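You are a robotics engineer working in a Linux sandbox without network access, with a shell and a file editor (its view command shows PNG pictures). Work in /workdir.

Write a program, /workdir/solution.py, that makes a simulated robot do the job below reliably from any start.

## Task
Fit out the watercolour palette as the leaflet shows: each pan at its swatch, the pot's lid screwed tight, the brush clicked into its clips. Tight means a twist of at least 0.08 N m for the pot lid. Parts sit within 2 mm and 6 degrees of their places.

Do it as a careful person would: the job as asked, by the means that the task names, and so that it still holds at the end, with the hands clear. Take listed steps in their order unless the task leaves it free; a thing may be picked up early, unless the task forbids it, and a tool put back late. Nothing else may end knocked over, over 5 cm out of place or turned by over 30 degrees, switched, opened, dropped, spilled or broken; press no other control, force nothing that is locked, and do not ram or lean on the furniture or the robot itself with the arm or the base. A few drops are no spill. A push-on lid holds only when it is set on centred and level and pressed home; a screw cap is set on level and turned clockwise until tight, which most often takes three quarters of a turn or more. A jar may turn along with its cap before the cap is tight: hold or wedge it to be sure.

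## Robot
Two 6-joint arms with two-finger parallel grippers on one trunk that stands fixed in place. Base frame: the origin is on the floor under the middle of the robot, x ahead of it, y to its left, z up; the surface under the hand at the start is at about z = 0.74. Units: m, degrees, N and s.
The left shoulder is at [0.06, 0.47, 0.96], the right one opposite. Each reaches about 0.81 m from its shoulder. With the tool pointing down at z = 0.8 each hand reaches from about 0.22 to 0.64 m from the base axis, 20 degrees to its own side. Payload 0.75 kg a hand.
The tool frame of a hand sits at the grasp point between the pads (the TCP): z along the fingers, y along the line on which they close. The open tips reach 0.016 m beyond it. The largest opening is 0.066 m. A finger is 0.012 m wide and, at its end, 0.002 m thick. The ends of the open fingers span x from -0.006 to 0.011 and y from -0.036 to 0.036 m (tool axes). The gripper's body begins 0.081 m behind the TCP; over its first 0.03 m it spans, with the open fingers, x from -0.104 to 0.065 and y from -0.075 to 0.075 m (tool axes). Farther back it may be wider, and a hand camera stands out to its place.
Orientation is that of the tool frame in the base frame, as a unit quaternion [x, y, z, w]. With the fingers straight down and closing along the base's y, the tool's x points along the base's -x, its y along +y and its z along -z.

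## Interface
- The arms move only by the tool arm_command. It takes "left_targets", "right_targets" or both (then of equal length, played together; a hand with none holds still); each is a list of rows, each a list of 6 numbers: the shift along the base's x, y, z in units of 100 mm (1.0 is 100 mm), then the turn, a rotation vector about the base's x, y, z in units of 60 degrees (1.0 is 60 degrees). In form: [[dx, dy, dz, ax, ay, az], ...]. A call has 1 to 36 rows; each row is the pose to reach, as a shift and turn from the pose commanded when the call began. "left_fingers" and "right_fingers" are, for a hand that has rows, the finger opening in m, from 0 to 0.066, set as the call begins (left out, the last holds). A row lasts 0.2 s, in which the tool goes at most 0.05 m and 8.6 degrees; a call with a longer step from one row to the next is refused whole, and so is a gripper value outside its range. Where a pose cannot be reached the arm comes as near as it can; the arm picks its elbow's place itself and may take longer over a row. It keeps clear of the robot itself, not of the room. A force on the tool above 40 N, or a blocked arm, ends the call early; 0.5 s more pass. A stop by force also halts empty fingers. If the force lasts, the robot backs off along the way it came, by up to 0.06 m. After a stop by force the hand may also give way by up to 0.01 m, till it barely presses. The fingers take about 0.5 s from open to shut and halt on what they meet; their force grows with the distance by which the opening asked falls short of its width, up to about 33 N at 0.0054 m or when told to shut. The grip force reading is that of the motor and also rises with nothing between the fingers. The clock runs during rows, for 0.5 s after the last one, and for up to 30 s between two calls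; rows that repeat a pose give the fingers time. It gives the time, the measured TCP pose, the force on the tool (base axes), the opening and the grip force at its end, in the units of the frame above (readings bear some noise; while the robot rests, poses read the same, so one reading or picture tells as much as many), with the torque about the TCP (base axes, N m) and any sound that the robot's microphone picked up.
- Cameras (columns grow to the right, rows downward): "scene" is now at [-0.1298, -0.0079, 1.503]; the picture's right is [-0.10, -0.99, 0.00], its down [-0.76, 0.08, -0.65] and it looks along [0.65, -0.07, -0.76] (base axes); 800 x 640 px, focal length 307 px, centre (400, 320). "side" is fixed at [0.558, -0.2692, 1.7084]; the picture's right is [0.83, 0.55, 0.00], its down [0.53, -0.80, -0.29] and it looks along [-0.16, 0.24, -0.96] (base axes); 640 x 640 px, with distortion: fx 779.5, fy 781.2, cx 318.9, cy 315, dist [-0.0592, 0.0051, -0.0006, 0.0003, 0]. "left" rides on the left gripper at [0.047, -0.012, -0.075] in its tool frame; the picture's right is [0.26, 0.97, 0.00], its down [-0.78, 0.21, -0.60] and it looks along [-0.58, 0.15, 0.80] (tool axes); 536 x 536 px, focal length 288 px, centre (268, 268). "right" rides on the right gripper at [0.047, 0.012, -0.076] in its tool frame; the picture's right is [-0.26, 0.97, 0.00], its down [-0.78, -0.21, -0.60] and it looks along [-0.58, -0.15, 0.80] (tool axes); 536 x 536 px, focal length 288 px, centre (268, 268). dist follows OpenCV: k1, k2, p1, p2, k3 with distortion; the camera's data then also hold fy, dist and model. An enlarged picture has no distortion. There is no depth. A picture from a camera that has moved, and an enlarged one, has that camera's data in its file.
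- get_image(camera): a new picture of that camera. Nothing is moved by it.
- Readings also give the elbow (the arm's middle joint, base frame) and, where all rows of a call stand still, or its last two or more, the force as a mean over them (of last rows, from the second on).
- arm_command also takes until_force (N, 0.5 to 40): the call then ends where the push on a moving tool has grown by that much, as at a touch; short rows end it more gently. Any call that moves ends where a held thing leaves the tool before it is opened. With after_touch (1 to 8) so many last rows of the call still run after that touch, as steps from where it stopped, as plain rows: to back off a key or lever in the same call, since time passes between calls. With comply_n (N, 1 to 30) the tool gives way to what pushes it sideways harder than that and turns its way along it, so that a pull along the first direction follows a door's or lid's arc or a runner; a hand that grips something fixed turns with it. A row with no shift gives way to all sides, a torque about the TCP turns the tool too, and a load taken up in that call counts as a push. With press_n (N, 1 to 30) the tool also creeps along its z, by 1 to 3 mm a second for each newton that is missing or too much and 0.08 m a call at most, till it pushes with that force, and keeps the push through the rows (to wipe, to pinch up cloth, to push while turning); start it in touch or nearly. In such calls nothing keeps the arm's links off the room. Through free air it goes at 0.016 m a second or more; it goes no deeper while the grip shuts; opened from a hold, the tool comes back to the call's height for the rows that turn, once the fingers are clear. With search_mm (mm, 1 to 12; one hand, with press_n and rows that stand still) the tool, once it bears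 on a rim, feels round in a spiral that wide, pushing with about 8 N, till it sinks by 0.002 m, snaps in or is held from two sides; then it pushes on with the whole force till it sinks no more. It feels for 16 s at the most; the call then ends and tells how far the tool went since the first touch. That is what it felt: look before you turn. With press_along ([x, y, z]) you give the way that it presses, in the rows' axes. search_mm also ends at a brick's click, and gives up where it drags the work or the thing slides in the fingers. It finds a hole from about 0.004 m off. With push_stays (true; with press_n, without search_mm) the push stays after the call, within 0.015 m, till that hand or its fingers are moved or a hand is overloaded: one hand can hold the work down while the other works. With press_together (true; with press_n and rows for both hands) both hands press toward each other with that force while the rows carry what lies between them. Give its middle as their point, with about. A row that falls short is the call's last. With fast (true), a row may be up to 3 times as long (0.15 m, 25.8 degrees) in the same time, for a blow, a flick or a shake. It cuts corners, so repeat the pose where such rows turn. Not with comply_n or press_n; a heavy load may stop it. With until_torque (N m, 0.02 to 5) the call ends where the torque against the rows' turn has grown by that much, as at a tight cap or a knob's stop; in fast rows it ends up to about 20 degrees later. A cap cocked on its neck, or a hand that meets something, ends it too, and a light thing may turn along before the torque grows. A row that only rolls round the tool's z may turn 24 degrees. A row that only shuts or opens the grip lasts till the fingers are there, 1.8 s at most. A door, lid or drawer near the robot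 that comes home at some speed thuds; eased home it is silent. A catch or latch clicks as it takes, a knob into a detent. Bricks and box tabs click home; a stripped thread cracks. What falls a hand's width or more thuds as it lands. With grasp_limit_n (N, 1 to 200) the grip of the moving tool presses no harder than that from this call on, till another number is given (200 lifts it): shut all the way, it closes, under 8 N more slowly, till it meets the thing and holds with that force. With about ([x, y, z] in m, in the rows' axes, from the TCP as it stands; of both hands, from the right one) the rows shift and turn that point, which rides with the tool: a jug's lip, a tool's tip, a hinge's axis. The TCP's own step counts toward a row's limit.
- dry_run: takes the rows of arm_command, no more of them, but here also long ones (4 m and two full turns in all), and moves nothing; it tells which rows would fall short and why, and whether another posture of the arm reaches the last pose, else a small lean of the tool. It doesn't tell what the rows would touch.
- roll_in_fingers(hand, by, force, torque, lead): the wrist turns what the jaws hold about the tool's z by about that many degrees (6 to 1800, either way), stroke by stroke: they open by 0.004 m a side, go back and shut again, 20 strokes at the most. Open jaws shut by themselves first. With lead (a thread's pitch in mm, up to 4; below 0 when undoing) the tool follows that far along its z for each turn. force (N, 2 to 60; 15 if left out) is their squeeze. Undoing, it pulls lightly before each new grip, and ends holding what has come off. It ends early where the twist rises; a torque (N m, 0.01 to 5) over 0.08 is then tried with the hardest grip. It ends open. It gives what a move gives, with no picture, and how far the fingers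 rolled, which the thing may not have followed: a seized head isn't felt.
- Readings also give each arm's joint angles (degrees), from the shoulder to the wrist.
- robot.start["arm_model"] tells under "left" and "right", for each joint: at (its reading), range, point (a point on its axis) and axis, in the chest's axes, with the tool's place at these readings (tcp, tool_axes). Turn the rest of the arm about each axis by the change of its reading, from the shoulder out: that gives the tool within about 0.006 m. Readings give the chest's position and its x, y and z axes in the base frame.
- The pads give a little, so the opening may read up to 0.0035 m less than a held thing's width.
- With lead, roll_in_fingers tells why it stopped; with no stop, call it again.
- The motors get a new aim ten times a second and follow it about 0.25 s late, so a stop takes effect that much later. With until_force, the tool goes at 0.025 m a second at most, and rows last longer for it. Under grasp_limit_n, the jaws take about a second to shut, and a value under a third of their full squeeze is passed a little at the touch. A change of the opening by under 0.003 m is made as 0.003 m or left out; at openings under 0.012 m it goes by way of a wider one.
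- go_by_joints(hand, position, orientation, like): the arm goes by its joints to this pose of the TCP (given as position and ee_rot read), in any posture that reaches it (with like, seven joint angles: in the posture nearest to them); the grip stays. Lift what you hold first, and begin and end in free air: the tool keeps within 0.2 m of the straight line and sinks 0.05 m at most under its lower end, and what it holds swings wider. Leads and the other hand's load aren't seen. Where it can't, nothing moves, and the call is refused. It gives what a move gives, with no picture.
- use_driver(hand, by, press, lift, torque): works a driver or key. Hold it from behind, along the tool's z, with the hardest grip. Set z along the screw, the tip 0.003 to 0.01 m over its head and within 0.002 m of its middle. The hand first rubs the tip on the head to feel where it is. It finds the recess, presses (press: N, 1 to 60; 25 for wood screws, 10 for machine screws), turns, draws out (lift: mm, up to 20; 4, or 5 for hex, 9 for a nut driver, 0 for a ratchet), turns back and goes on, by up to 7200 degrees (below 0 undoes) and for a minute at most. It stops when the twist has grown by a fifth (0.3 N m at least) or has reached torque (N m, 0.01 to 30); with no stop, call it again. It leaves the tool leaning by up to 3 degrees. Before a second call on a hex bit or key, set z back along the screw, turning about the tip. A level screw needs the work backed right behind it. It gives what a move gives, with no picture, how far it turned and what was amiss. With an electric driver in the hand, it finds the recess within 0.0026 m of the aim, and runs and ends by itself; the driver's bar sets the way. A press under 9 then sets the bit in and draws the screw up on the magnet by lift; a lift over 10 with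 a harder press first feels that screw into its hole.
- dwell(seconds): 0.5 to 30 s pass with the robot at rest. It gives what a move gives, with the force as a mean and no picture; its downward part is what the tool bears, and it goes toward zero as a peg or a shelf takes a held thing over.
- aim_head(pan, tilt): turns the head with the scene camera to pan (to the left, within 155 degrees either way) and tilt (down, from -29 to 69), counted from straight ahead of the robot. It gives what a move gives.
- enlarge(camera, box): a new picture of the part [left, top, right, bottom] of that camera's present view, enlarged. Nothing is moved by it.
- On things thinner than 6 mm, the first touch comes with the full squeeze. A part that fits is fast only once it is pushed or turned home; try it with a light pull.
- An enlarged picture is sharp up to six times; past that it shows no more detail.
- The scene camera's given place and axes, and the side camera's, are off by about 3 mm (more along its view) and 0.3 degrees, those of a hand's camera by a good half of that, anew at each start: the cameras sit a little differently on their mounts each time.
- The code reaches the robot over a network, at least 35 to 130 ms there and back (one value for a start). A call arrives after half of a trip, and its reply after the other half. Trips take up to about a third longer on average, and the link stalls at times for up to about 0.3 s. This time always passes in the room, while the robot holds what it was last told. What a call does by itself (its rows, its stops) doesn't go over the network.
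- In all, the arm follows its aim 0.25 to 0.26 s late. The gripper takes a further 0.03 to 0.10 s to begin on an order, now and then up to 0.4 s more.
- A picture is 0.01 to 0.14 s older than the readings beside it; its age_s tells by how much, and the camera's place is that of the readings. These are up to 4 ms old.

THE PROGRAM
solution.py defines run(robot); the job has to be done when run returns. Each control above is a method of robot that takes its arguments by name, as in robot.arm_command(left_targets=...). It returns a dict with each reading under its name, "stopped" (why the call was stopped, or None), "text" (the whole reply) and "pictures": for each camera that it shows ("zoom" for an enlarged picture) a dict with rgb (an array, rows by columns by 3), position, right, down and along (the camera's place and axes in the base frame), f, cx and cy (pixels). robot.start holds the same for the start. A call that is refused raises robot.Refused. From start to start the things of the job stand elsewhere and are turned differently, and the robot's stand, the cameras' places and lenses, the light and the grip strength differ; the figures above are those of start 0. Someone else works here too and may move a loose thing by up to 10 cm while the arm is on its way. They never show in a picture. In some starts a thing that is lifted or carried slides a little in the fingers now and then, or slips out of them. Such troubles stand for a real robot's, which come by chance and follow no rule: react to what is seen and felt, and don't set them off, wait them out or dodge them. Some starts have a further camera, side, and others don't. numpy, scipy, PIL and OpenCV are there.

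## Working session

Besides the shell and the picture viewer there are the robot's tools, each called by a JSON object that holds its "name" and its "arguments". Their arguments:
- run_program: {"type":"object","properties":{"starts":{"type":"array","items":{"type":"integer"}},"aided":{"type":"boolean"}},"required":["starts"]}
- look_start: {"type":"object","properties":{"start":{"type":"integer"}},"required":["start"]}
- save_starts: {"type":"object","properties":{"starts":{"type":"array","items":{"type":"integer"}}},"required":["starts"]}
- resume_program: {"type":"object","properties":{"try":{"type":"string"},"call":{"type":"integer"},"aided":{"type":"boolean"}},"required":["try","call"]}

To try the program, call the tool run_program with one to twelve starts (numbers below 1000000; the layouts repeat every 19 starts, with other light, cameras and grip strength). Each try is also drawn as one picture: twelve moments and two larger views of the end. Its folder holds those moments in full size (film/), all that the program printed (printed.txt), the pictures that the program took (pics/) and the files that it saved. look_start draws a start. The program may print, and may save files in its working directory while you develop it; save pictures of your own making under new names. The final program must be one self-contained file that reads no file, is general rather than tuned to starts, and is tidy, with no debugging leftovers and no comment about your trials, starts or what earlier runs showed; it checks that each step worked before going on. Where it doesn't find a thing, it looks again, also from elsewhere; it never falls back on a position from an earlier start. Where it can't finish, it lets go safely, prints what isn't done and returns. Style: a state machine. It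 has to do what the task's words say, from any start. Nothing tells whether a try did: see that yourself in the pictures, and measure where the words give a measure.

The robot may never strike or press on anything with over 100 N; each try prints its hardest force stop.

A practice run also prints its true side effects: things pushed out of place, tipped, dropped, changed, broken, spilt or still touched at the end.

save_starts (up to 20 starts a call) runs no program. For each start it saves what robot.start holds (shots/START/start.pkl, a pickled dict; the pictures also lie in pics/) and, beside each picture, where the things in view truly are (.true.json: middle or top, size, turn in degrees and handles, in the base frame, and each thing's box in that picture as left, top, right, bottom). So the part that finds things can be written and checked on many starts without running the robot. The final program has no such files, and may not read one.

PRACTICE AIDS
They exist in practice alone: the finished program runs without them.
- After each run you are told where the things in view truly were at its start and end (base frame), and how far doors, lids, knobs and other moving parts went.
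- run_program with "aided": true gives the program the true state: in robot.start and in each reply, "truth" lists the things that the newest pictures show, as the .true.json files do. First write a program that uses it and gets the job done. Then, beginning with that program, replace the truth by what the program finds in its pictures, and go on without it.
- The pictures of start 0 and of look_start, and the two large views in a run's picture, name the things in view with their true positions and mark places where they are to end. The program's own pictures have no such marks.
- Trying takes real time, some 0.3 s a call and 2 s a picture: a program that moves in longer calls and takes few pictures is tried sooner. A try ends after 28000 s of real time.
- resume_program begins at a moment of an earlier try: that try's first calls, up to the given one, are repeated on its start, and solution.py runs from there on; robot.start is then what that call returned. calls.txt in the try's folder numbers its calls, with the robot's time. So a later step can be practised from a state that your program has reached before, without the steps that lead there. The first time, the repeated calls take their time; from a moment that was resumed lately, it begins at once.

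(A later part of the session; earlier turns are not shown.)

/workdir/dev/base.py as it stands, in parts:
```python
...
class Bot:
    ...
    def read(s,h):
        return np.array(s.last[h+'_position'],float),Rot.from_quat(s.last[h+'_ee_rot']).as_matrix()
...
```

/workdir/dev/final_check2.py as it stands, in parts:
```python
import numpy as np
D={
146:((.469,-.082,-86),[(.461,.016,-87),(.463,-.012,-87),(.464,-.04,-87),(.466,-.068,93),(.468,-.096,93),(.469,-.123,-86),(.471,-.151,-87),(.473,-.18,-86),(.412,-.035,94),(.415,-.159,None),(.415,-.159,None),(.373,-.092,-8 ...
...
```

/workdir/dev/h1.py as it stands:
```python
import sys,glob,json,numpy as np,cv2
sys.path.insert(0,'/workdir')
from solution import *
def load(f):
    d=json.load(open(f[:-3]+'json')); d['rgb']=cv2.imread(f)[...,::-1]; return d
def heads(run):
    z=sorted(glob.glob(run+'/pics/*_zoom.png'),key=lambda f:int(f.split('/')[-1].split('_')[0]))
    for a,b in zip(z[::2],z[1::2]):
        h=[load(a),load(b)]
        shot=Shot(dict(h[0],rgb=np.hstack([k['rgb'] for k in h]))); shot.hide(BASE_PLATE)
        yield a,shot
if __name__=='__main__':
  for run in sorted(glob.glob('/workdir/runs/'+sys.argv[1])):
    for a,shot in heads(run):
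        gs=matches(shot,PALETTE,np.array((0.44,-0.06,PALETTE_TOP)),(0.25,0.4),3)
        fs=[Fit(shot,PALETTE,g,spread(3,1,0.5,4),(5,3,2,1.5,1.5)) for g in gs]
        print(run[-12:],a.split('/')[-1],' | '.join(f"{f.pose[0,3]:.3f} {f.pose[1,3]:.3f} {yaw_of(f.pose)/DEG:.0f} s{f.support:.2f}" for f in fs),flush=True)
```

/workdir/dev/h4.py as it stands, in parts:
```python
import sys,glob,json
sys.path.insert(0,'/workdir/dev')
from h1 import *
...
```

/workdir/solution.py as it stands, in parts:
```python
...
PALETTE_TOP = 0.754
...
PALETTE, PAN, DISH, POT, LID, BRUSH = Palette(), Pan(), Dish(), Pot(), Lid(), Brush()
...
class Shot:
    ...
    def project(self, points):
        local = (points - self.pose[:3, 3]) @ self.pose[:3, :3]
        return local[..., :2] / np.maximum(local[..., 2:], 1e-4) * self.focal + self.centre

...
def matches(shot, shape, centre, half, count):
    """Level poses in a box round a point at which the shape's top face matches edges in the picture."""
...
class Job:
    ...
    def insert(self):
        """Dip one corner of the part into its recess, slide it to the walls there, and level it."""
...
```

{"name": "run_program", "arguments": {"starts": [154,158,159,160,161,162,163,164,165,166,167,168], "aided": false}}

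```text
start 154: the program ran to its end; ended at 682 s after 426 calls; force stops 0; side effects: none; picture: runs/046_start154/film.png
truly, at the start (base frame, m): watercolour palette middle [0.481, -0.067, 0.748], turned -91.0 degrees; paint pan middle [0.415, 0.199, 0.747], turned 132.0 degrees; paint pan middle [0.241, 0.087, 0.747], turned 2.0 degrees; paint pan middle [0.578, 0.167, 0.747], turned -164.0 degrees; paint pan middle [0.296, 0.136, 0.747], turned -78.0 degrees; paint pan middle [0.35, 0.28, 0.747], turned 170.0 degrees; paint pan middle [0.482, 0.237, 0.747], turned -26.0 degrees; paint pan middle [0.301, 0.23, 0.747], turned 86.0 degrees; paint pan middle [0.473, 0.144, 0.747], turned 116.0 degrees; mixing dish middle [0.549, -0.346, 0.748], turned 15.0 degrees; water pot middle [0.437, -0.245, 0.759], turned -172.0 degrees; pot lid middle [0.343, -0.316, 0.746], turned 96.0 degrees; travel brush middle [0.268, -0.143, 0.752], turned -77.0 degrees; brush rest middle [0.268, -0.139, 0.746], turned -77.0 degrees; mould rib middle [0.282, 0.355, 0.747], turned -90.0 degrees; mould rib middle [0.282, 0.4, 0.747], turned -90.0 degrees
truly, at the end (base frame, m): watercolour palette middle [0.476, -0.067, 0.748], turned -91.0 degrees; paint pan middle [0.477, 0.031, 0.755], turned -91.0 degrees; paint pan middle [0.476, 0.003, 0.755], turned 89.0 degrees; paint pan middle [0.476, -0.025, 0.755], turned 89.0 degrees; paint pan middle [0.475, -0.052, 0.755], turned -91.0 degrees; paint pan middle [0.474, -0.08, 0.755], turned -91.0 degrees; paint pan middle [0.474, -0.108, 0.755], turned -92.0 degrees; paint pan middle [0.473, -0.136, 0.755], turned 89.0 degrees; paint pan middle [0.472, -0.164, 0.755], turned -91.0 degrees; mixing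 dish middle [0.424, -0.015, 0.756], turned 89.0 degrees; water pot middle [0.416, -0.139, 0.767], turned 4.0 degrees; pot lid middle [0.416, -0.139, 0.784], turned 26.0 degrees; travel brush middle [0.38, -0.068, 0.757], turned -91.0 degrees; mould rib middle [0.282, 0.4, 0.747], turned -90.0 degrees; mould rib middle [0.282, 0.445, 0.747], turned -90.0 degrees; mould rib middle [0.282, 0.355, 0.747], turned -90.0 degrees
pick: the pan 7 is not where it was
The palette is fitted out.

start 158: the program ran to its end; ended at 600 s after 366 calls; force stops 0; side effects: none; picture: runs/046_start158/film.png
truly, at the start (base frame, m): watercolour palette middle [0.424, -0.055, 0.748], turned -91.0 degrees; paint pan middle [0.57, 0.1, 0.747], turned 91.0 degrees; paint pan middle [0.252, 0.009, 0.747], turned 26.0 degrees; paint pan middle [0.564, 0.198, 0.747], turned 104.0 degrees; paint pan middle [0.228, 0.118, 0.747], turned 97.0 degrees; paint pan middle [0.447, 0.206, 0.747], turned 159.0 degrees; paint pan middle [0.499, 0.129, 0.747], turned -14.0 degrees; paint pan middle [0.22, 0.188, 0.747], turned -107.0 degrees; paint pan middle [0.354, 0.115, 0.747], turned -130.0 degrees; mixing dish middle [0.507, -0.243, 0.748], turned -178.0 degrees; water pot middle [0.24, -0.117, 0.759], turned 161.0 degrees; pot lid middle [0.364, -0.289, 0.746], turned 94.0 degrees; travel brush middle [0.241, -0.277, 0.752], turned -105.0 degrees; brush rest middle [0.243, -0.274, 0.746], turned -105.0 degrees; mould rib middle [0.282, 0.355, 0.747], turned -90.0 degrees; mould rib middle [0.282, 0.4, 0.747], turned -90.0 degrees
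truly, at the end (base frame, m): watercolour palette middle [0.42, -0.053, 0.748], turned -91.0 degrees; paint pan middle [0.42, 0.044, 0.755], turned 89.0 degrees; paint pan middle [0.42, 0.016, 0.755], turned 89.0 degrees; paint pan middle [0.419, -0.012, 0.755], turned 89.0 degrees; paint pan middle [0.418, -0.039, 0.755], turned -91.0 degrees; paint pan middle [0.418, -0.067, 0.755], turned -92.0 degrees; paint pan middle [0.417, -0.096, 0.755], turned -91.0 degrees; paint pan middle [0.416, -0.123, 0.755], turned -91.0 degrees; paint pan middle [0.416, -0.151, 0.755], turned -91.0 degrees; mixing dish middle [0.367, -0.002, 0.756], turned 89.0 degrees; water pot middle [0.36, -0.126, 0.767], turned 158.0 degrees; pot lid middle [0.36, -0.126, 0.784], turned 36.0 degrees; travel brush middle [0.323, -0.055, 0.757], turned -91.0 degrees; mould rib middle [0.282, 0.4, 0.747], turned -90.0 degrees; mould rib middle [0.282, 0.445, 0.747], turned -90.0 degrees; mould rib middle [0.282, 0.355, 0.747], turned -90.0 degrees
pick: the pan 4 is not where it was
The palette is fitted out.

start 159: the program ran to its end; ended at 482 s after 307 calls; force stops 0; side effects: none; picture: runs/046_start159/film.png
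truly, at the start (base frame, m): watercolour palette middle [0.44, -0.011, 0.748], turned -95.0 degrees; paint pan middle [0.473, 0.226, 0.747], turned -168.0 degrees; paint pan middle [0.282, 0.162, 0.747], turned -78.0 degrees; paint pan middle [0.403, 0.319, 0.747], turned 100.0 degrees; paint pan middle [0.24, 0.001, 0.747], turned 142.0 degrees; paint pan middle [0.348, 0.194, 0.747], turned -114.0 degrees; paint pan middle [0.498, 0.164, 0.747], turned 178.0 degrees; paint pan middle [0.321, 0.282, 0.747], turned -176.0 degrees; paint pan middle [0.417, 0.165, 0.747], turned 63.0 degrees; mixing dish middle [0.515, -0.26, 0.748], turned 42.0 degrees; water pot middle [0.223, -0.101, 0.759], turned 33.0 degrees; pot lid middle [0.388, -0.22, 0.746], turned 150.0 degrees; travel brush middle [0.263, -0.24, 0.752], turned -79.0 degrees; brush rest middle [0.262, -0.236, 0.746], turned -79.0 degrees; mould rib middle [0.282, 0.405, 0.747], turned -90.0 degrees; palette leaflet middle [0.711, 0.049, 0.873], turned -86.0 degrees
truly, at the end (base frame, m): watercolour palette middle [0.438, -0.008, 0.748], turned -95.0 degrees; paint pan middle [0.445, 0.089, 0.755], turned 85.0 degrees; paint pan middle [0.442, 0.061, 0.755], turned -95.0 degrees; paint pan middle [0.44, 0.034, 0.755], turned 85.0 degrees; paint pan middle [0.437, 0.006, 0.755], turned 85.0 degrees; paint pan middle [0.435, -0.022, 0.755], turned -95.0 degrees; paint pan middle [0.432, -0.05, 0.755], turned 85.0 degrees; paint pan middle [0.43, -0.078, 0.755], turned -95.0 degrees; paint pan middle [0.427, -0.105, 0.755], turned -95.0 degrees; mixing dish middle [0.389, 0.047, 0.756], turned 85.0 degrees; water pot middle [0.373, -0.077, 0.767], turned 38.0 degrees; pot lid middle [0.373, -0.077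, 0.784], turned 84.0 degrees; travel brush middle [0.342, -0.003, 0.757], turned -95.0 degrees; mould rib middle [0.282, 0.45, 0.747], turned -90.0 degrees; mould rib middle [0.282, 0.405, 0.747], turned -90.0 degrees; mould rib middle [0.282, 0.495, 0.747], turned -90.0 degrees
The palette is fitted out.

start 160: the program ran to its end; ended at 708 s after 463 calls; force stops 0; side effects: none; picture: runs/046_start160/film.png
truly, at the start (base frame, m): watercolour palette middle [0.452, -0.154, 0.748], turned 93.0 degrees; paint pan middle [0.484, 0.162, 0.747], turned 127.0 degrees; paint pan middle [0.259, -0.064, 0.747], turned -71.0 degrees; paint pan middle [0.499, 0.027, 0.747], turned 16.0 degrees; paint pan middle [0.269, 0.015, 0.747], turned -85.0 degrees; paint pan middle [0.289, 0.136, 0.747], turned -127.0 degrees; paint pan middle [0.553, 0.027, 0.747], turned -180.0 degrees; paint pan middle [0.218, 0.066, 0.747], turned -94.0 degrees; paint pan middle [0.445, 0.086, 0.747], turned 82.0 degrees; mixing dish middle [0.459, -0.4, 0.748], turned 52.0 degrees; water pot middle [0.341, -0.348, 0.759], turned -122.0 degrees; pot lid middle [0.314, -0.437, 0.746], turned 21.0 degrees; travel brush middle [0.246, -0.298, 0.752], turned -119.0 degrees; brush rest middle [0.249, -0.295, 0.746], turned -119.0 degrees; mould rib middle [0.282, 0.255, 0.747], turned -90.0 degrees; mould rib middle [0.282, 0.3, 0.747], turned -90.0 degrees
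truly, at the end (base frame, m): watercolour palette middle [0.443, -0.159, 0.748], turned 92.0 degrees; paint pan middle [0.448, -0.257, 0.755], turned -88.0 degrees; paint pan middle [0.447, -0.229, 0.755], turned -89.0 degrees; paint pan middle [0.446, -0.201, 0.755], turned 92.0 degrees; paint pan middle [0.446, -0.173, 0.755], turned -88.0 degrees; paint pan middle [0.445, -0.145, 0.755], turned -88.0 degrees; paint pan middle [0.444, -0.117, 0.755], turned 91.0 degrees; paint pan middle [0.443, -0.089, 0.755], turned -89.0 degrees; paint pan middle [0.442, -0.061, 0.755], turned 91.0 degrees; mixing dish middle [0.498, -0.208, 0.756], turned 92.0 degrees; water pot middle [0.499, -0.082, 0.767], turned -37.0 degrees; pot lid middle [0.499, -0.082, 0.784], turned -53.0 degrees; travel brush middle [0.539, -0.153, 0.757], turned 91.0 degrees; mould rib middle [0.282, 0.39, 0.747], turned -90.0 degrees; mould rib middle [0.282, 0.345, 0.747], turned -90.0 degrees; mould rib middle [0.282, 0.3, 0.747], turned -90.0 degrees
check: the pan 1 does not sit in its place
The palette is fitted out.

start 161: the program ran to its end; ended at 489 s after 314 calls; force stops 0; side effects: none; picture: runs/046_start161/film.png
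truly, at the start (base frame, m): watercolour palette middle [0.42, -0.05, 0.748], turned -90.0 degrees; paint pan middle [0.42, 0.2, 0.747], turned -71.0 degrees; paint pan middle [0.391, 0.123, 0.747], turned 136.0 degrees; paint pan middle [0.552, 0.174, 0.747], turned -41.0 degrees; paint pan middle [0.231, 0.088, 0.747], turned 161.0 degrees; paint pan middle [0.246, 0.188, 0.747], turned -120.0 degrees; paint pan middle [0.518, 0.117, 0.747], turned 117.0 degrees; paint pan middle [0.255, 0.284, 0.747], turned 173.0 degrees; paint pan middle [0.487, 0.216, 0.747], turned 129.0 degrees; mixing dish middle [0.517, -0.285, 0.748], turned -122.0 degrees; water pot middle [0.407, -0.231, 0.759], turned -73.0 degrees; pot lid middle [0.399, -0.325, 0.746], turned 170.0 degrees; travel brush middle [0.232, -0.211, 0.752], turned -81.0 degrees; brush rest middle [0.232, -0.207, 0.746], turned -81.0 degrees; mould rib middle [0.282, 0.355, 0.747], turned -90.0 degrees; mould rib middle [0.282, 0.4, 0.747], turned -90.0 degrees
truly, at the end (base frame, m): watercolour palette middle [0.416, -0.045, 0.748], turned -90.0 degrees; paint pan middle [0.415, 0.052, 0.755], turned -90.0 degrees; paint pan middle [0.415, 0.024, 0.755], turned -90.0 degrees; paint pan middle [0.415, -0.004, 0.755], turned -90.0 degrees; paint pan middle [0.414, -0.032, 0.755], turned -90.0 degrees; paint pan middle [0.414, -0.06, 0.755], turned -90.0 degrees; paint pan middle [0.414, -0.087, 0.755], turned 89.0 degrees; paint pan middle [0.414, -0.116, 0.755], turned -90.0 degrees; paint pan middle [0.413, -0.144, 0.755], turned -90.0 degrees; mixing dish middle [0.363, 0.005, 0.756], turned 90.0 degrees; water pot middle [0.358, -0.119, 0.767], turned 17.0 degrees; pot lid middle [0.358, -0.119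, 0.784], turned 23.0 degrees; travel brush middle [0.32, -0.049, 0.757], turned -90.0 degrees; mould rib middle [0.282, 0.4, 0.747], turned -90.0 degrees; mould rib middle [0.282, 0.445, 0.747], turned -90.0 degrees; mould rib middle [0.282, 0.355, 0.747], turned -90.0 degrees
The palette is fitted out.

start 162: the program ran to its end; ended at 595 s after 380 calls; force stops 0; side effects: none; picture: runs/046_start162/film.png
truly, at the start (base frame, m): watercolour palette middle [0.451, -0.096, 0.748], turned -81.0 degrees; paint pan middle [0.424, 0.171, 0.747], turned -83.0 degrees; paint pan middle [0.316, 0.084, 0.747], turned -54.0 degrees; paint pan middle [0.512, 0.204, 0.747], turned -160.0 degrees; paint pan middle [0.229, -0.067, 0.747], turned -85.0 degrees; paint pan middle [0.367, 0.182, 0.747], turned 133.0 degrees; paint pan middle [0.512, 0.086, 0.747], turned 44.0 degrees; paint pan middle [0.306, 0.14, 0.747], turned -87.0 degrees; paint pan middle [0.408, 0.111, 0.747], turned 157.0 degrees; mixing dish middle [0.462, -0.356, 0.748], turned -83.0 degrees; water pot middle [0.356, -0.308, 0.759], turned -89.0 degrees; pot lid middle [0.367, -0.376, 0.746], turned 53.0 degrees; travel brush middle [0.279, -0.324, 0.752], turned -103.0 degrees; brush rest middle [0.28, -0.321, 0.746], turned -103.0 degrees; palette leaflet middle [0.72, -0.127, 0.873], turned -93.0 degrees; mould rib middle [0.282, 0.305, 0.747], turned -90.0 degrees
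truly, at the end (base frame, m): watercolour palette middle [0.448, -0.096, 0.748], turned -81.0 degrees; paint pan middle [0.43, 0.0, 0.755], turned -81.0 degrees; paint pan middle [0.435, -0.028, 0.755], turned 99.0 degrees; paint pan middle [0.439, -0.056, 0.755], turned 99.0 degrees; paint pan middle [0.444, -0.082, 0.755], turned 99.0 degrees; paint pan middle [0.448, -0.111, 0.755], turned -81.0 degrees; paint pan middle [0.453, -0.138, 0.755], turned -81.0 degrees; paint pan middle [0.457, -0.166, 0.755], turned -81.0 degrees; paint pan middle [0.462, -0.193, 0.755], turned -81.0 degrees; mixing dish middle [0.387, -0.056, 0.756], turned 100.0 degrees; water pot middle [0.402, -0.179, 0.767], turned 97.0 degrees; pot lid middle [0.402, -0.179, 0.784], turned -25.0 degrees; travel brush middle [0.354, -0.116, 0.757], turned -81.0 degrees; mould rib middle [0.282, 0.44, 0.747], turned -90.0 degrees; mould rib middle [0.282, 0.395, 0.747], turned -90.0 degrees; mould rib middle [0.282, 0.35, 0.747], turned -90.0 degrees
The palette is fitted out.

start 163: the program ran to its end; ended at 699 s after 465 calls; force stops 0; side effects: none; picture: runs/046_start163/film.png
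truly, at the start (base frame, m): watercolour palette middle [0.467, -0.179, 0.748], turned 3.0 degrees; paint pan middle [0.384, -0.014, 0.747], turned 17.0 degrees; paint pan middle [0.27, -0.061, 0.747], turned 11.0 degrees; paint pan middle [0.585, 0.089, 0.747], turned -4.0 degrees; paint pan middle [0.268, 0.052, 0.747], turned 89.0 degrees; paint pan middle [0.219, 0.162, 0.747], turned -76.0 degrees; paint pan middle [0.534, -0.004, 0.747], turned -125.0 degrees; paint pan middle [0.414, 0.116, 0.747], turned -24.0 degrees; paint pan middle [0.468, 0.033, 0.747], turned 19.0 degrees; mixing dish middle [0.445, -0.398, 0.748], turned 24.0 degrees; water pot middle [0.283, -0.219, 0.759], turned 173.0 degrees; pot lid middle [0.294, -0.372, 0.746], turned 171.0 degrees; travel brush middle [0.233, -0.328, 0.752], turned -93.0 degrees; mould rib middle [0.282, 0.255, 0.747], turned -90.0 degrees; brush rest middle [0.234, -0.324, 0.746], turned -93.0 degrees; mould rib middle [0.282, 0.3, 0.747], turned -90.0 degrees
truly, at the end (base frame, m): watercolour palette middle [0.461, -0.185, 0.748], turned 1.0 degrees; paint pan middle [0.363, -0.189, 0.755], turned 2.0 degrees; paint pan middle [0.391, -0.188, 0.755], turned 1.0 degrees; paint pan middle [0.419, -0.187, 0.755], turned -179.0 degrees; paint pan middle [0.447, -0.186, 0.755], turned 1.0 degrees; paint pan middle [0.475, -0.186, 0.755], turned 1.0 degrees; paint pan middle [0.503, -0.186, 0.755], turned -179.0 degrees; paint pan middle [0.531, -0.185, 0.755], turned -179.0 degrees; paint pan middle [0.559, -0.184, 0.755], turned 1.0 degrees; mixing dish middle [0.411, -0.24, 0.756], turned 1.0 degrees; water pot middle [0.538, -0.24, 0.767], turned 27.0 degrees; pot lid middle [0.538, -0.24, 0.784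], turned 5.0 degrees; travel brush middle [0.467, -0.28, 0.757], turned 1.0 degrees; mould rib middle [0.282, 0.39, 0.747], turned -90.0 degrees; mould rib middle [0.282, 0.345, 0.747], turned -90.0 degrees; brush rest middle [0.234, -0.324, 0.746], turned -93.0 degrees
check: the pan 8 does not sit in its place
insert: the right hand was stopped: stopped in row 4 (right hand): the held thing left the tool; the commanded pose is now the measured one
The palette is fitted out.

start 164: the program ran to its end; ended at 512 s after 345 calls; force stops 0; side effects: none; picture: runs/046_start164/film.png
truly, at the start (base frame, m): watercolour palette middle [0.379, -0.041, 0.748], turned -91.0 degrees; paint pan middle [0.448, 0.21, 0.747], turned 74.0 degrees; paint pan middle [0.365, 0.152, 0.747], turned -55.0 degrees; paint pan middle [0.56, 0.176, 0.747], turned 130.0 degrees; paint pan middle [0.215, 0.074, 0.747], turned 145.0 degrees; paint pan middle [0.376, 0.213, 0.747], turned 157.0 degrees; paint pan middle [0.568, 0.088, 0.747], turned 122.0 degrees; paint pan middle [0.237, 0.214, 0.747], turned -67.0 degrees; paint pan middle [0.481, 0.149, 0.747], turned -61.0 degrees; mixing dish middle [0.456, -0.215, 0.748], turned 13.0 degrees; water pot middle [0.357, -0.278, 0.759], turned -82.0 degrees; pot lid middle [0.322, -0.347, 0.746], turned -3.0 degrees; travel brush middle [0.231, -0.272, 0.752], turned -90.0 degrees; brush rest middle [0.232, -0.268, 0.746], turned -90.0 degrees; mould rib middle [0.282, 0.355, 0.747], turned -90.0 degrees; mould rib middle [0.282, 0.4, 0.747], turned -90.0 degrees
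truly, at the end (base frame, m): watercolour palette middle [0.376, -0.039, 0.748], turned -91.0 degrees; paint pan middle [0.376, 0.059, 0.755], turned -91.0 degrees; paint pan middle [0.375, 0.031, 0.755], turned -91.0 degrees; paint pan middle [0.375, 0.003, 0.755], turned 90.0 degrees; paint pan middle [0.374, -0.025, 0.755], turned -91.0 degrees; paint pan middle [0.374, -0.053, 0.755], turned -91.0 degrees; paint pan middle [0.373, -0.081, 0.755], turned 89.0 degrees; paint pan middle [0.373, -0.109, 0.755], turned 89.0 degrees; paint pan middle [0.372, -0.137, 0.755], turned 89.0 degrees; mixing dish middle [0.323, 0.013, 0.756], turned -91.0 degrees; water pot middle [0.316, -0.112, 0.767], turned 91.0 degrees; pot lid middle [0.316, -0.112, 0.784], turned -68.0 degrees; travel brush middle [0.28, -0.041, 0.757], turned -91.0 degrees; mould rib middle [0.282, 0.445, 0.747], turned -90.0 degrees; mould rib middle [0.282, 0.4, 0.747], turned -90.0 degrees; mould rib middle [0.282, 0.49, 0.747], turned -90.0 degrees
The palette is fitted out.

start 165: the program ran to its end; ended at 656 s after 440 calls; force stops 0; side effects: none; picture: runs/046_start165/film.png
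truly, at the start (base frame, m): watercolour palette middle [0.473, -0.082, 0.748], turned -87.0 degrees; paint pan middle [0.555, 0.09, 0.747], turned 66.0 degrees; paint pan middle [0.351, 0.151, 0.747], turned -151.0 degrees; paint pan middle [0.559, 0.244, 0.747], turned -96.0 degrees; paint pan middle [0.215, 0.028, 0.747], turned 31.0 degrees; paint pan middle [0.303, 0.277, 0.747], turned -173.0 degrees; paint pan middle [0.467, 0.211, 0.747], turned 24.0 degrees; paint pan middle [0.246, 0.156, 0.747], turned -39.0 degrees; paint pan middle [0.287, 0.087, 0.747], turned -25.0 degrees; mixing dish middle [0.501, -0.324, 0.748], turned -6.0 degrees; water pot middle [0.412, -0.253, 0.759], turned 12.0 degrees; pot lid middle [0.302, -0.327, 0.746], turned 42.0 degrees; travel brush middle [0.26, -0.192, 0.752], turned -55.0 degrees; brush rest middle [0.258, -0.188, 0.746], turned -55.0 degrees; mould rib middle [0.282, 0.355, 0.747], turned -90.0 degrees; mould rib middle [0.282, 0.4, 0.747], turned -90.0 degrees
truly, at the end (base frame, m): watercolour palette middle [0.47, -0.079, 0.748], turned -86.0 degrees; paint pan middle [0.462, 0.019, 0.755], turned -86.0 degrees; paint pan middle [0.464, -0.009, 0.755], turned -86.0 degrees; paint pan middle [0.466, -0.037, 0.755], turned -86.0 degrees; paint pan middle [0.467, -0.065, 0.755], turned 94.0 degrees; paint pan middle [0.469, -0.093, 0.755], turned 94.0 degrees; paint pan middle [0.471, -0.121, 0.755], turned -86.0 degrees; paint pan middle [0.473, -0.149, 0.755], turned -86.0 degrees; paint pan middle [0.475, -0.176, 0.755], turned -86.0 degrees; mixing dish middle [0.412, -0.032, 0.756], turned 94.0 degrees; water pot middle [0.417, -0.157, 0.767], turned -171.0 degrees; pot lid middle [0.417, -0.157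, 0.784], turned -38.0 degrees; travel brush middle [0.375, -0.089, 0.757], turned -87.0 degrees; mould rib middle [0.282, 0.445, 0.747], turned -90.0 degrees; mould rib middle [0.282, 0.4, 0.747], turned -90.0 degrees; mould rib middle [0.282, 0.49, 0.747], turned -90.0 degrees
insert: the right hand was stopped: stopped in row 11 (right hand): the held thing left the tool; the commanded pose is now the measured one
The palette is fitted out.

start 166: the program ran to its end; ended at 531 s after 361 calls; force stops 0; side effects: none; picture: runs/046_start166/film.png
truly, at the start (base frame, m): watercolour palette middle [0.426, -0.06, 0.748], turned -95.0 degrees; paint pan middle [0.427, 0.185, 0.747], turned 51.0 degrees; paint pan middle [0.265, 0.062, 0.747], turned 63.0 degrees; paint pan middle [0.557, 0.198, 0.747], turned 134.0 degrees; paint pan middle [0.361, 0.134, 0.747], turned -16.0 degrees; paint pan middle [0.28, 0.121, 0.747], turned -167.0 degrees; paint pan middle [0.566, 0.139, 0.747], turned -55.0 degrees; paint pan middle [0.219, 0.171, 0.747], turned -114.0 degrees; paint pan middle [0.484, 0.16, 0.747], turned -98.0 degrees; mixing dish middle [0.521, -0.299, 0.748], turned -55.0 degrees; water pot middle [0.402, -0.253, 0.759], turned -107.0 degrees; pot lid middle [0.332, -0.242, 0.746], turned 103.0 degrees; travel brush middle [0.256, -0.281, 0.752], turned -108.0 degrees; brush rest middle [0.258, -0.277, 0.746], turned -108.0 degrees; palette leaflet middle [0.712, -0.126, 0.873], turned -100.0 degrees; mould rib middle [0.282, 0.355, 0.747], turned -90.0 degrees
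truly, at the end (base frame, m): watercolour palette middle [0.422, -0.055, 0.748], turned -95.0 degrees; paint pan middle [0.428, 0.042, 0.755], turned 85.0 degrees; paint pan middle [0.426, 0.014, 0.755], turned 85.0 degrees; paint pan middle [0.424, -0.013, 0.755], turned 85.0 degrees; paint pan middle [0.422, -0.041, 0.755], turned 85.0 degrees; paint pan middle [0.419, -0.069, 0.755], turned -96.0 degrees; paint pan middle [0.417, -0.097, 0.755], turned -96.0 degrees; paint pan middle [0.415, -0.125, 0.755], turned -95.0 degrees; paint pan middle [0.412, -0.153, 0.755], turned 86.0 degrees; mixing dish middle [0.372, -0.001, 0.756], turned 86.0 degrees; water pot middle [0.359, -0.125, 0.767], turned 59.0 degrees; pot lid middle [0.359, -0.125, 0.784], turned 31.0 degrees; travel brush middle [0.326, -0.051, 0.757], turned -95.0 degrees; mould rib middle [0.282, 0.445, 0.747], turned -90.0 degrees; mould rib middle [0.282, 0.4, 0.747], turned -90.0 degrees; mould rib middle [0.282, 0.49, 0.747], turned -90.0 degrees
The palette is fitted out.

start 167: the program ran to its end; ended at 578 s after 361 calls; force stops 0; side effects: none; picture: runs/046_start167/film.png
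truly, at the start (base frame, m): watercolour palette middle [0.439, -0.094, 0.748], turned -87.0 degrees; paint pan middle [0.412, 0.197, 0.747], turned 138.0 degrees; paint pan middle [0.254, -0.03, 0.747], turned -47.0 degrees; paint pan middle [0.493, 0.192, 0.747], turned -120.0 degrees; paint pan middle [0.41, 0.101, 0.747], turned 101.0 degrees; paint pan middle [0.249, 0.136, 0.747], turned 163.0 degrees; paint pan middle [0.573, 0.137, 0.747], turned 1.0 degrees; paint pan middle [0.318, 0.078, 0.747], turned 21.0 degrees; paint pan middle [0.494, 0.066, 0.747], turned 88.0 degrees; mixing dish middle [0.459, -0.382, 0.748], turned -24.0 degrees; water pot middle [0.387, -0.287, 0.759], turned -91.0 degrees; pot lid middle [0.33, -0.375, 0.746], turned 83.0 degrees; travel brush middle [0.246, -0.269, 0.752], turned -116.0 degrees; brush rest middle [0.249, -0.266, 0.746], turned -116.0 degrees; mould rib middle [0.282, 0.305, 0.747], turned -90.0 degrees; mould rib middle [0.282, 0.35, 0.747], turned -90.0 degrees
truly, at the end (base frame, m): watercolour palette middle [0.437, -0.094, 0.748], turned -87.0 degrees; paint pan middle [0.431, 0.003, 0.755], turned -87.0 degrees; paint pan middle [0.432, -0.024, 0.755], turned -87.0 degrees; paint pan middle [0.433, -0.053, 0.755], turned -87.0 degrees; paint pan middle [0.435, -0.08, 0.755], turned -87.0 degrees; paint pan middle [0.436, -0.109, 0.755], turned -87.0 degrees; paint pan middle [0.437, -0.136, 0.755], turned 93.0 degrees; paint pan middle [0.439, -0.164, 0.755], turned 93.0 degrees; paint pan middle [0.44, -0.193, 0.755], turned -87.0 degrees; mixing dish middle [0.381, -0.046, 0.756], turned 93.0 degrees; water pot middle [0.382, -0.171, 0.767], turned 83.0 degrees; pot lid middle [0.382, -0.171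, 0.784], turned 8.0 degrees; travel brush middle [0.341, -0.103, 0.757], turned -87.0 degrees; mould rib middle [0.282, 0.44, 0.747], turned -90.0 degrees; mould rib middle [0.282, 0.395, 0.747], turned -90.0 degrees; mould rib middle [0.282, 0.35, 0.747], turned -90.0 degrees
pick: the pan 4 is not where it was
The palette is fitted out.

start 168: the program ran to its end; ended at 852 s after 510 calls; force stops 0; side effects: none; picture: runs/046_start168/film.png
truly, at the start (base frame, m): watercolour palette middle [0.46, -0.062, 0.748], turned -179.0 degrees; paint pan middle [0.422, 0.125, 0.747], turned -113.0 degrees; paint pan middle [0.337, 0.122, 0.747], turned -2.0 degrees; paint pan middle [0.592, 0.207, 0.747], turned 65.0 degrees; paint pan middle [0.258, -0.01, 0.747], turned -135.0 degrees; paint pan middle [0.34, 0.229, 0.747], turned -132.0 degrees; paint pan middle [0.579, 0.094, 0.747], turned -55.0 degrees; paint pan middle [0.284, 0.237, 0.747], turned -95.0 degrees; paint pan middle [0.486, 0.111, 0.747], turned 175.0 degrees; mixing dish middle [0.508, -0.3, 0.748], turned 117.0 degrees; water pot middle [0.355, -0.213, 0.759], turned -4.0 degrees; pot lid middle [0.419, -0.273, 0.746], turned -62.0 degrees; travel brush middle [0.236, -0.287, 0.752], turned -112.0 degrees; brush rest middle [0.238, -0.284, 0.746], turned -112.0 degrees; mould rib middle [0.282, 0.355, 0.747], turned -90.0 degrees; mould rib middle [0.282, 0.4, 0.747], turned -90.0 degrees
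truly, at the end (base frame, m): watercolour palette middle [0.452, -0.067, 0.748], turned -179.0 degrees; paint pan middle [0.551, -0.062, 0.755], turned -179.0 degrees; paint pan middle [0.523, -0.063, 0.755], turned -179.0 degrees; paint pan middle [0.494, -0.064, 0.755], turned -179.0 degrees; paint pan middle [0.466, -0.064, 0.755], turned 2.0 degrees; paint pan middle [0.439, -0.065, 0.755], turned 1.0 degrees; paint pan middle [0.411, -0.066, 0.755], turned 1.0 degrees; paint pan middle [0.383, -0.067, 0.755], turned -179.0 degrees; paint pan middle [0.355, -0.067, 0.755], turned -179.0 degrees; mixing dish middle [0.501, -0.011, 0.756], turned -179.0 degrees; water pot middle [0.377, -0.011, 0.767], turned 37.0 degrees; pot lid middle [0.377, -0.011, 0.784], turned -164.0 degrees; travel brush middle [0.446, 0.029, 0.757], turned -178.0 degrees; mould rib middle [0.282, 0.445, 0.747], turned -90.0 degrees; mould rib middle [0.282, 0.4, 0.747], turned -90.0 degrees; mould rib middle [0.282, 0.49, 0.747], turned -90.0 degrees
insert: the left hand was stopped: out of reach
insert: the left hand was stopped: out of reach
pick: the pan 8 is not where it was
insert: the pan 8 is not seen in the hand
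The palette is fitted out.
```

```bash
cd /workdir && python3 - <<'E'
new='''D={
154:((.476,-.067,-91),[(.477,.031,-91),(.476,.003,89),(.476,-.025,89),(.475,-.052,-91),(.474,-.08,-91),(.474,-.108,-92),(.473,-.136,89),(.472,-.164,-91),(.424,-.015,89),(.416,-.139,None),(.416,-.139,None),(.38,-.068,-91)]),
158:((.42,-.053,-91),[(.42,.044,89),(.42,.016,89),(.419,-.012,89),(.418,-.039,-91),(.418,-.067,-92),(.417,-.096,-91),(.416,-.123,-91),(.416,-.151,-91),(.367,-.002,89),(.36,-.126,None),(.36,-.126,None),(.323,-.055,-91)]),
159:((.438,-.008,-95),[(.445,.089,85),(.442,.061,-95),(.44,.034,85),(.437,.006,85),(.435,-.022,-95),(.432,-.05,85),(.43,-.078,-95),(.427,-.105,-95),(.389,.047,85),(.373,-.077,None),(.373,-.077,None),(.342,-.003,-95)]),
160:((.443,-.159,92),[(.448,-.257,-88),(.447,-.229,-89),(.446,-.201,92),(.446,-.173,-88),(.445,-.145,-88),(.444,-.117,91),(.443,-.089,-89),(.442,-.061,91),(.498,-.208,92),(.499,-.082,None),(.499,-.082,None),(.539,-.153,91)]),
161:((.416,-.045,-90),[(.415,.052,-90),(.415,.024,-90),(.415,-.004,-90),(.414,-.032,-90),(.414,-.06,-90),(.414,-.087,89),(.414,-.116,-90),(.413,-.144,-90),(.363,.005,90),(.358,-.119,None),(.358,-.119,None),(.32,-.049,-90)]),
162:((.448,-.096,-81),[(.43,0,-81),(.435,-.028,99),(.439,-.056,99),(.444,-.082,99),(.448,-.111,-81),(.453,-.138,-81),(.457,-.166,-81),(.462,-.193,-81),(.387,-.056,100),(.402,-.179,None),(.402,-.179,None),(.354,-.116,-81)]),
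163:((.461,-.185,1),[(.363,-.189,2),(.391,-.188,1),(.419,-.187,-179),(.447,-.186,1),(.475,-.186,1),(.503,-.186,-179),(.531,-.185,-179),(.559,-.184,1),(.411,-.24,1),(.538,-.24,None),(.538,-.24,None),(.467,-.28,1)]),
164:((.376,-.039,-91),[(.376,.059,-91),(.375,.031,-91),(.375,.003,90),(.374,-.025,-91),(.374,-.053,-91),(.373,-.081,89),(.373,-.109,89),(.372,-.137,89),(.323,.013,-91),(.316,-.112,None),(.316,-.112,None),(.28,-.041,-91)]),
165:((.47,-.079,-86),[(.462,.019,-86),(.464,-.009,-86),(.466,-.037,-86),(.467,-.065,94),(.469,-.093,94),(.471,-.121,-86),(.473,-.149,-86),(.475,-.176,-86),(.412,-.032,94),(.417,-.157,None),(.417,-.157,None),(.375,-.089,-87)]),
166:((.422,-.055,-95),[(.428,.042,85),(.426,.014,85),(.424,-.013,85),(.422,-.041,85),(.419,-.069,-96),(.417,-.097,-96),(.415,-.125,-95),(.412,-.153,86),(.372,-.001,86),(.359,-.125,None),(.359,-.125,None),(.326,-.051,-95)]),
167:((.437,-.094,-87),[(.431,.003,-87),(.432,-.024,-87),(.433,-.053,-87),(.435,-.08,-87),(.436,-.109,-87),(.437,-.136,93),(.439,-.164,93),(.44,-.193,-87),(.381,-.046,93),(.382,-.171,None),(.382,-.171,None),(.341,-.103,-87)]),
168:((.452,-.067,-179),[(.551,-.062,-179),(.523,-.063,-179),(.494,-.064,-179),(.466,-.064,2),(.439,-.065,1),(.411,-.066,1),(.383,-.067,-179),(.355,-.067,-179),(.501,-.011,-179),(.377,-.011,None),(.377,-.011,None),(.446,.029,-178)]),
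}
'''
s=open('dev/final_check2.py').read()
open('dev/final_check3.py','w').write('import numpy as np\n'+new+s[s.index('seats='):])
E
python3 dev/final_check3.py; cmp solution.py runs/046_start168/solution.py && echo "solution.py is the tested file"
python3 - <<'E'
import sys,glob
sys.path.insert(0,'/workdir/dev')
from h1 import *
rows=[]
for s in (163,165,168):
    hs=list(heads(f'/workdir/runs/046_start{s}'))[1:]
    tiles=[]
    for a,shot in hs:
        g=matches(shot,PALETTE,np.array((0.44,-0.06,PALETTE_TOP)),(0.25,0.4),1)[0]
        u,v=shot.project(g[:3,3]).astype(int)
        im=cv2.copyMakeBorder(shot.rgb[...,::-1].astype(np.uint8),300,300,400,400,0)[v+300-170:v+300+250,u+400-300:u+400+300]
        im=cv2.resize(im,(250,175),interpolation=cv2.INTER_AREA); cv2.putText(im,f"{s}/{a.split('/')[-1][:3]}",(3,14),0,0.5,(0,255,255),1); tiles.append(im)
    rows.append(np.hstack((tiles+[tiles[0]*0]*6)[:6]))
cv2.imwrite('/workdir/dev/v046.png',np.vstack(rows))
E
```

```text
154 palette fit 0.7/-0.4 deg; pans 0.7 dish 0.3 pot 1.2 brush 0.4  turn 1 brush way 0
158 palette fit 0.5/-0.4 deg; pans 0.7 dish 0.2 pot 1.1 brush 0.9  turn 1 brush way 0
159 palette fit 0.2/-0.3 deg; pans 0.8 dish 0.5 pot 0.7 brush 0.4  turn 0 brush way 0
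160 palette fit 0.2/-0.4 deg; pans 0.5 dish 0.6 pot 0.5 brush 0.6  turn 1 brush way -1
161 palette fit 0.8/-0.5 deg; pans 0.8 dish 0.5 pot 1.4 brush 0.2  turn 1 brush way 0
162 palette fit 0.4/0.3 deg; pans 0.9 dish 0.5 pot 1.2 brush 0.1  turn 1 brush way 0
163 palette fit 0.6/0.3 deg; pans 0.7 dish 1.3 pot 1.1 brush 0.3  turn 1 brush way 0
164 palette fit 0.0/-0.1 deg; pans 0.3 dish 1.0 pot 1.1 brush 0.2  turn 1 brush way 0
165 palette fit 0.4/-0.3 deg; pans 0.7 dish 1.3 pot 0.5 brush 0.2  turn 1 brush way -1
166 palette fit 0.4/0.3 deg; pans 0.6 dish 0.6 pot 0.7 brush 0.5  turn 1 brush way 0
167 palette fit 0.5/-0.3 deg; pans 0.7 dish 1.0 pot 1.4 brush 0.6  turn 0 brush way 0
168 palette fit 0.7/0.5 deg; pans 0.8 dish 0.5 pot 0.8 brush 0.2  turn 1 brush way 1
solution.py is the tested file
```

View /workdir/dev/v046.png

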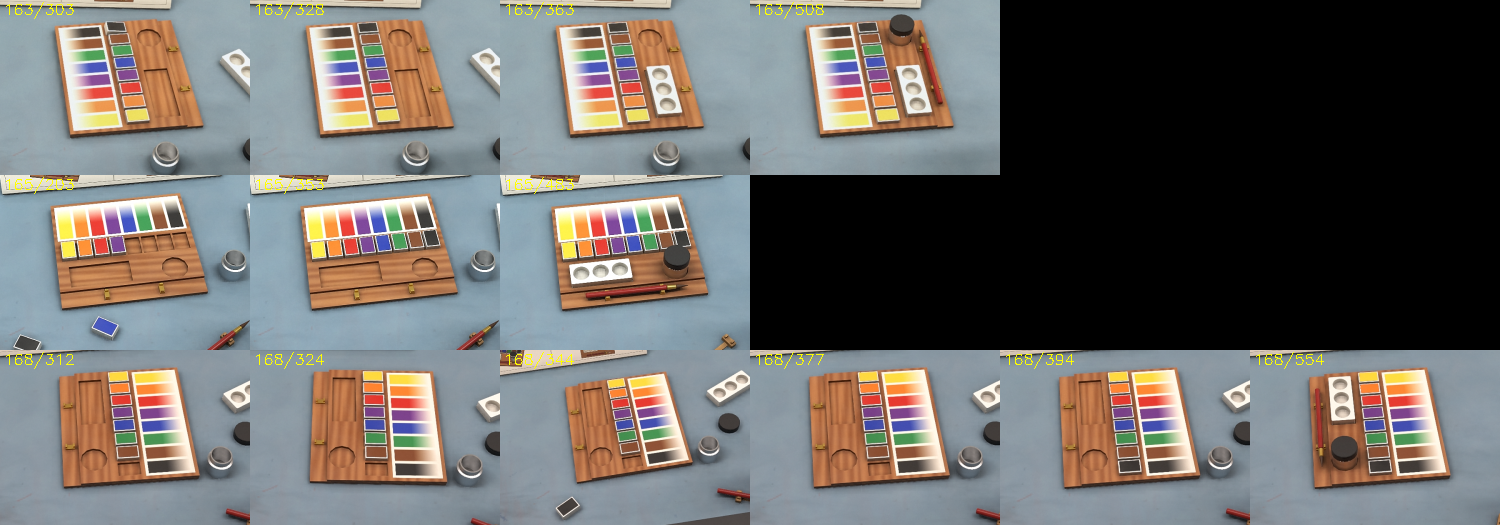

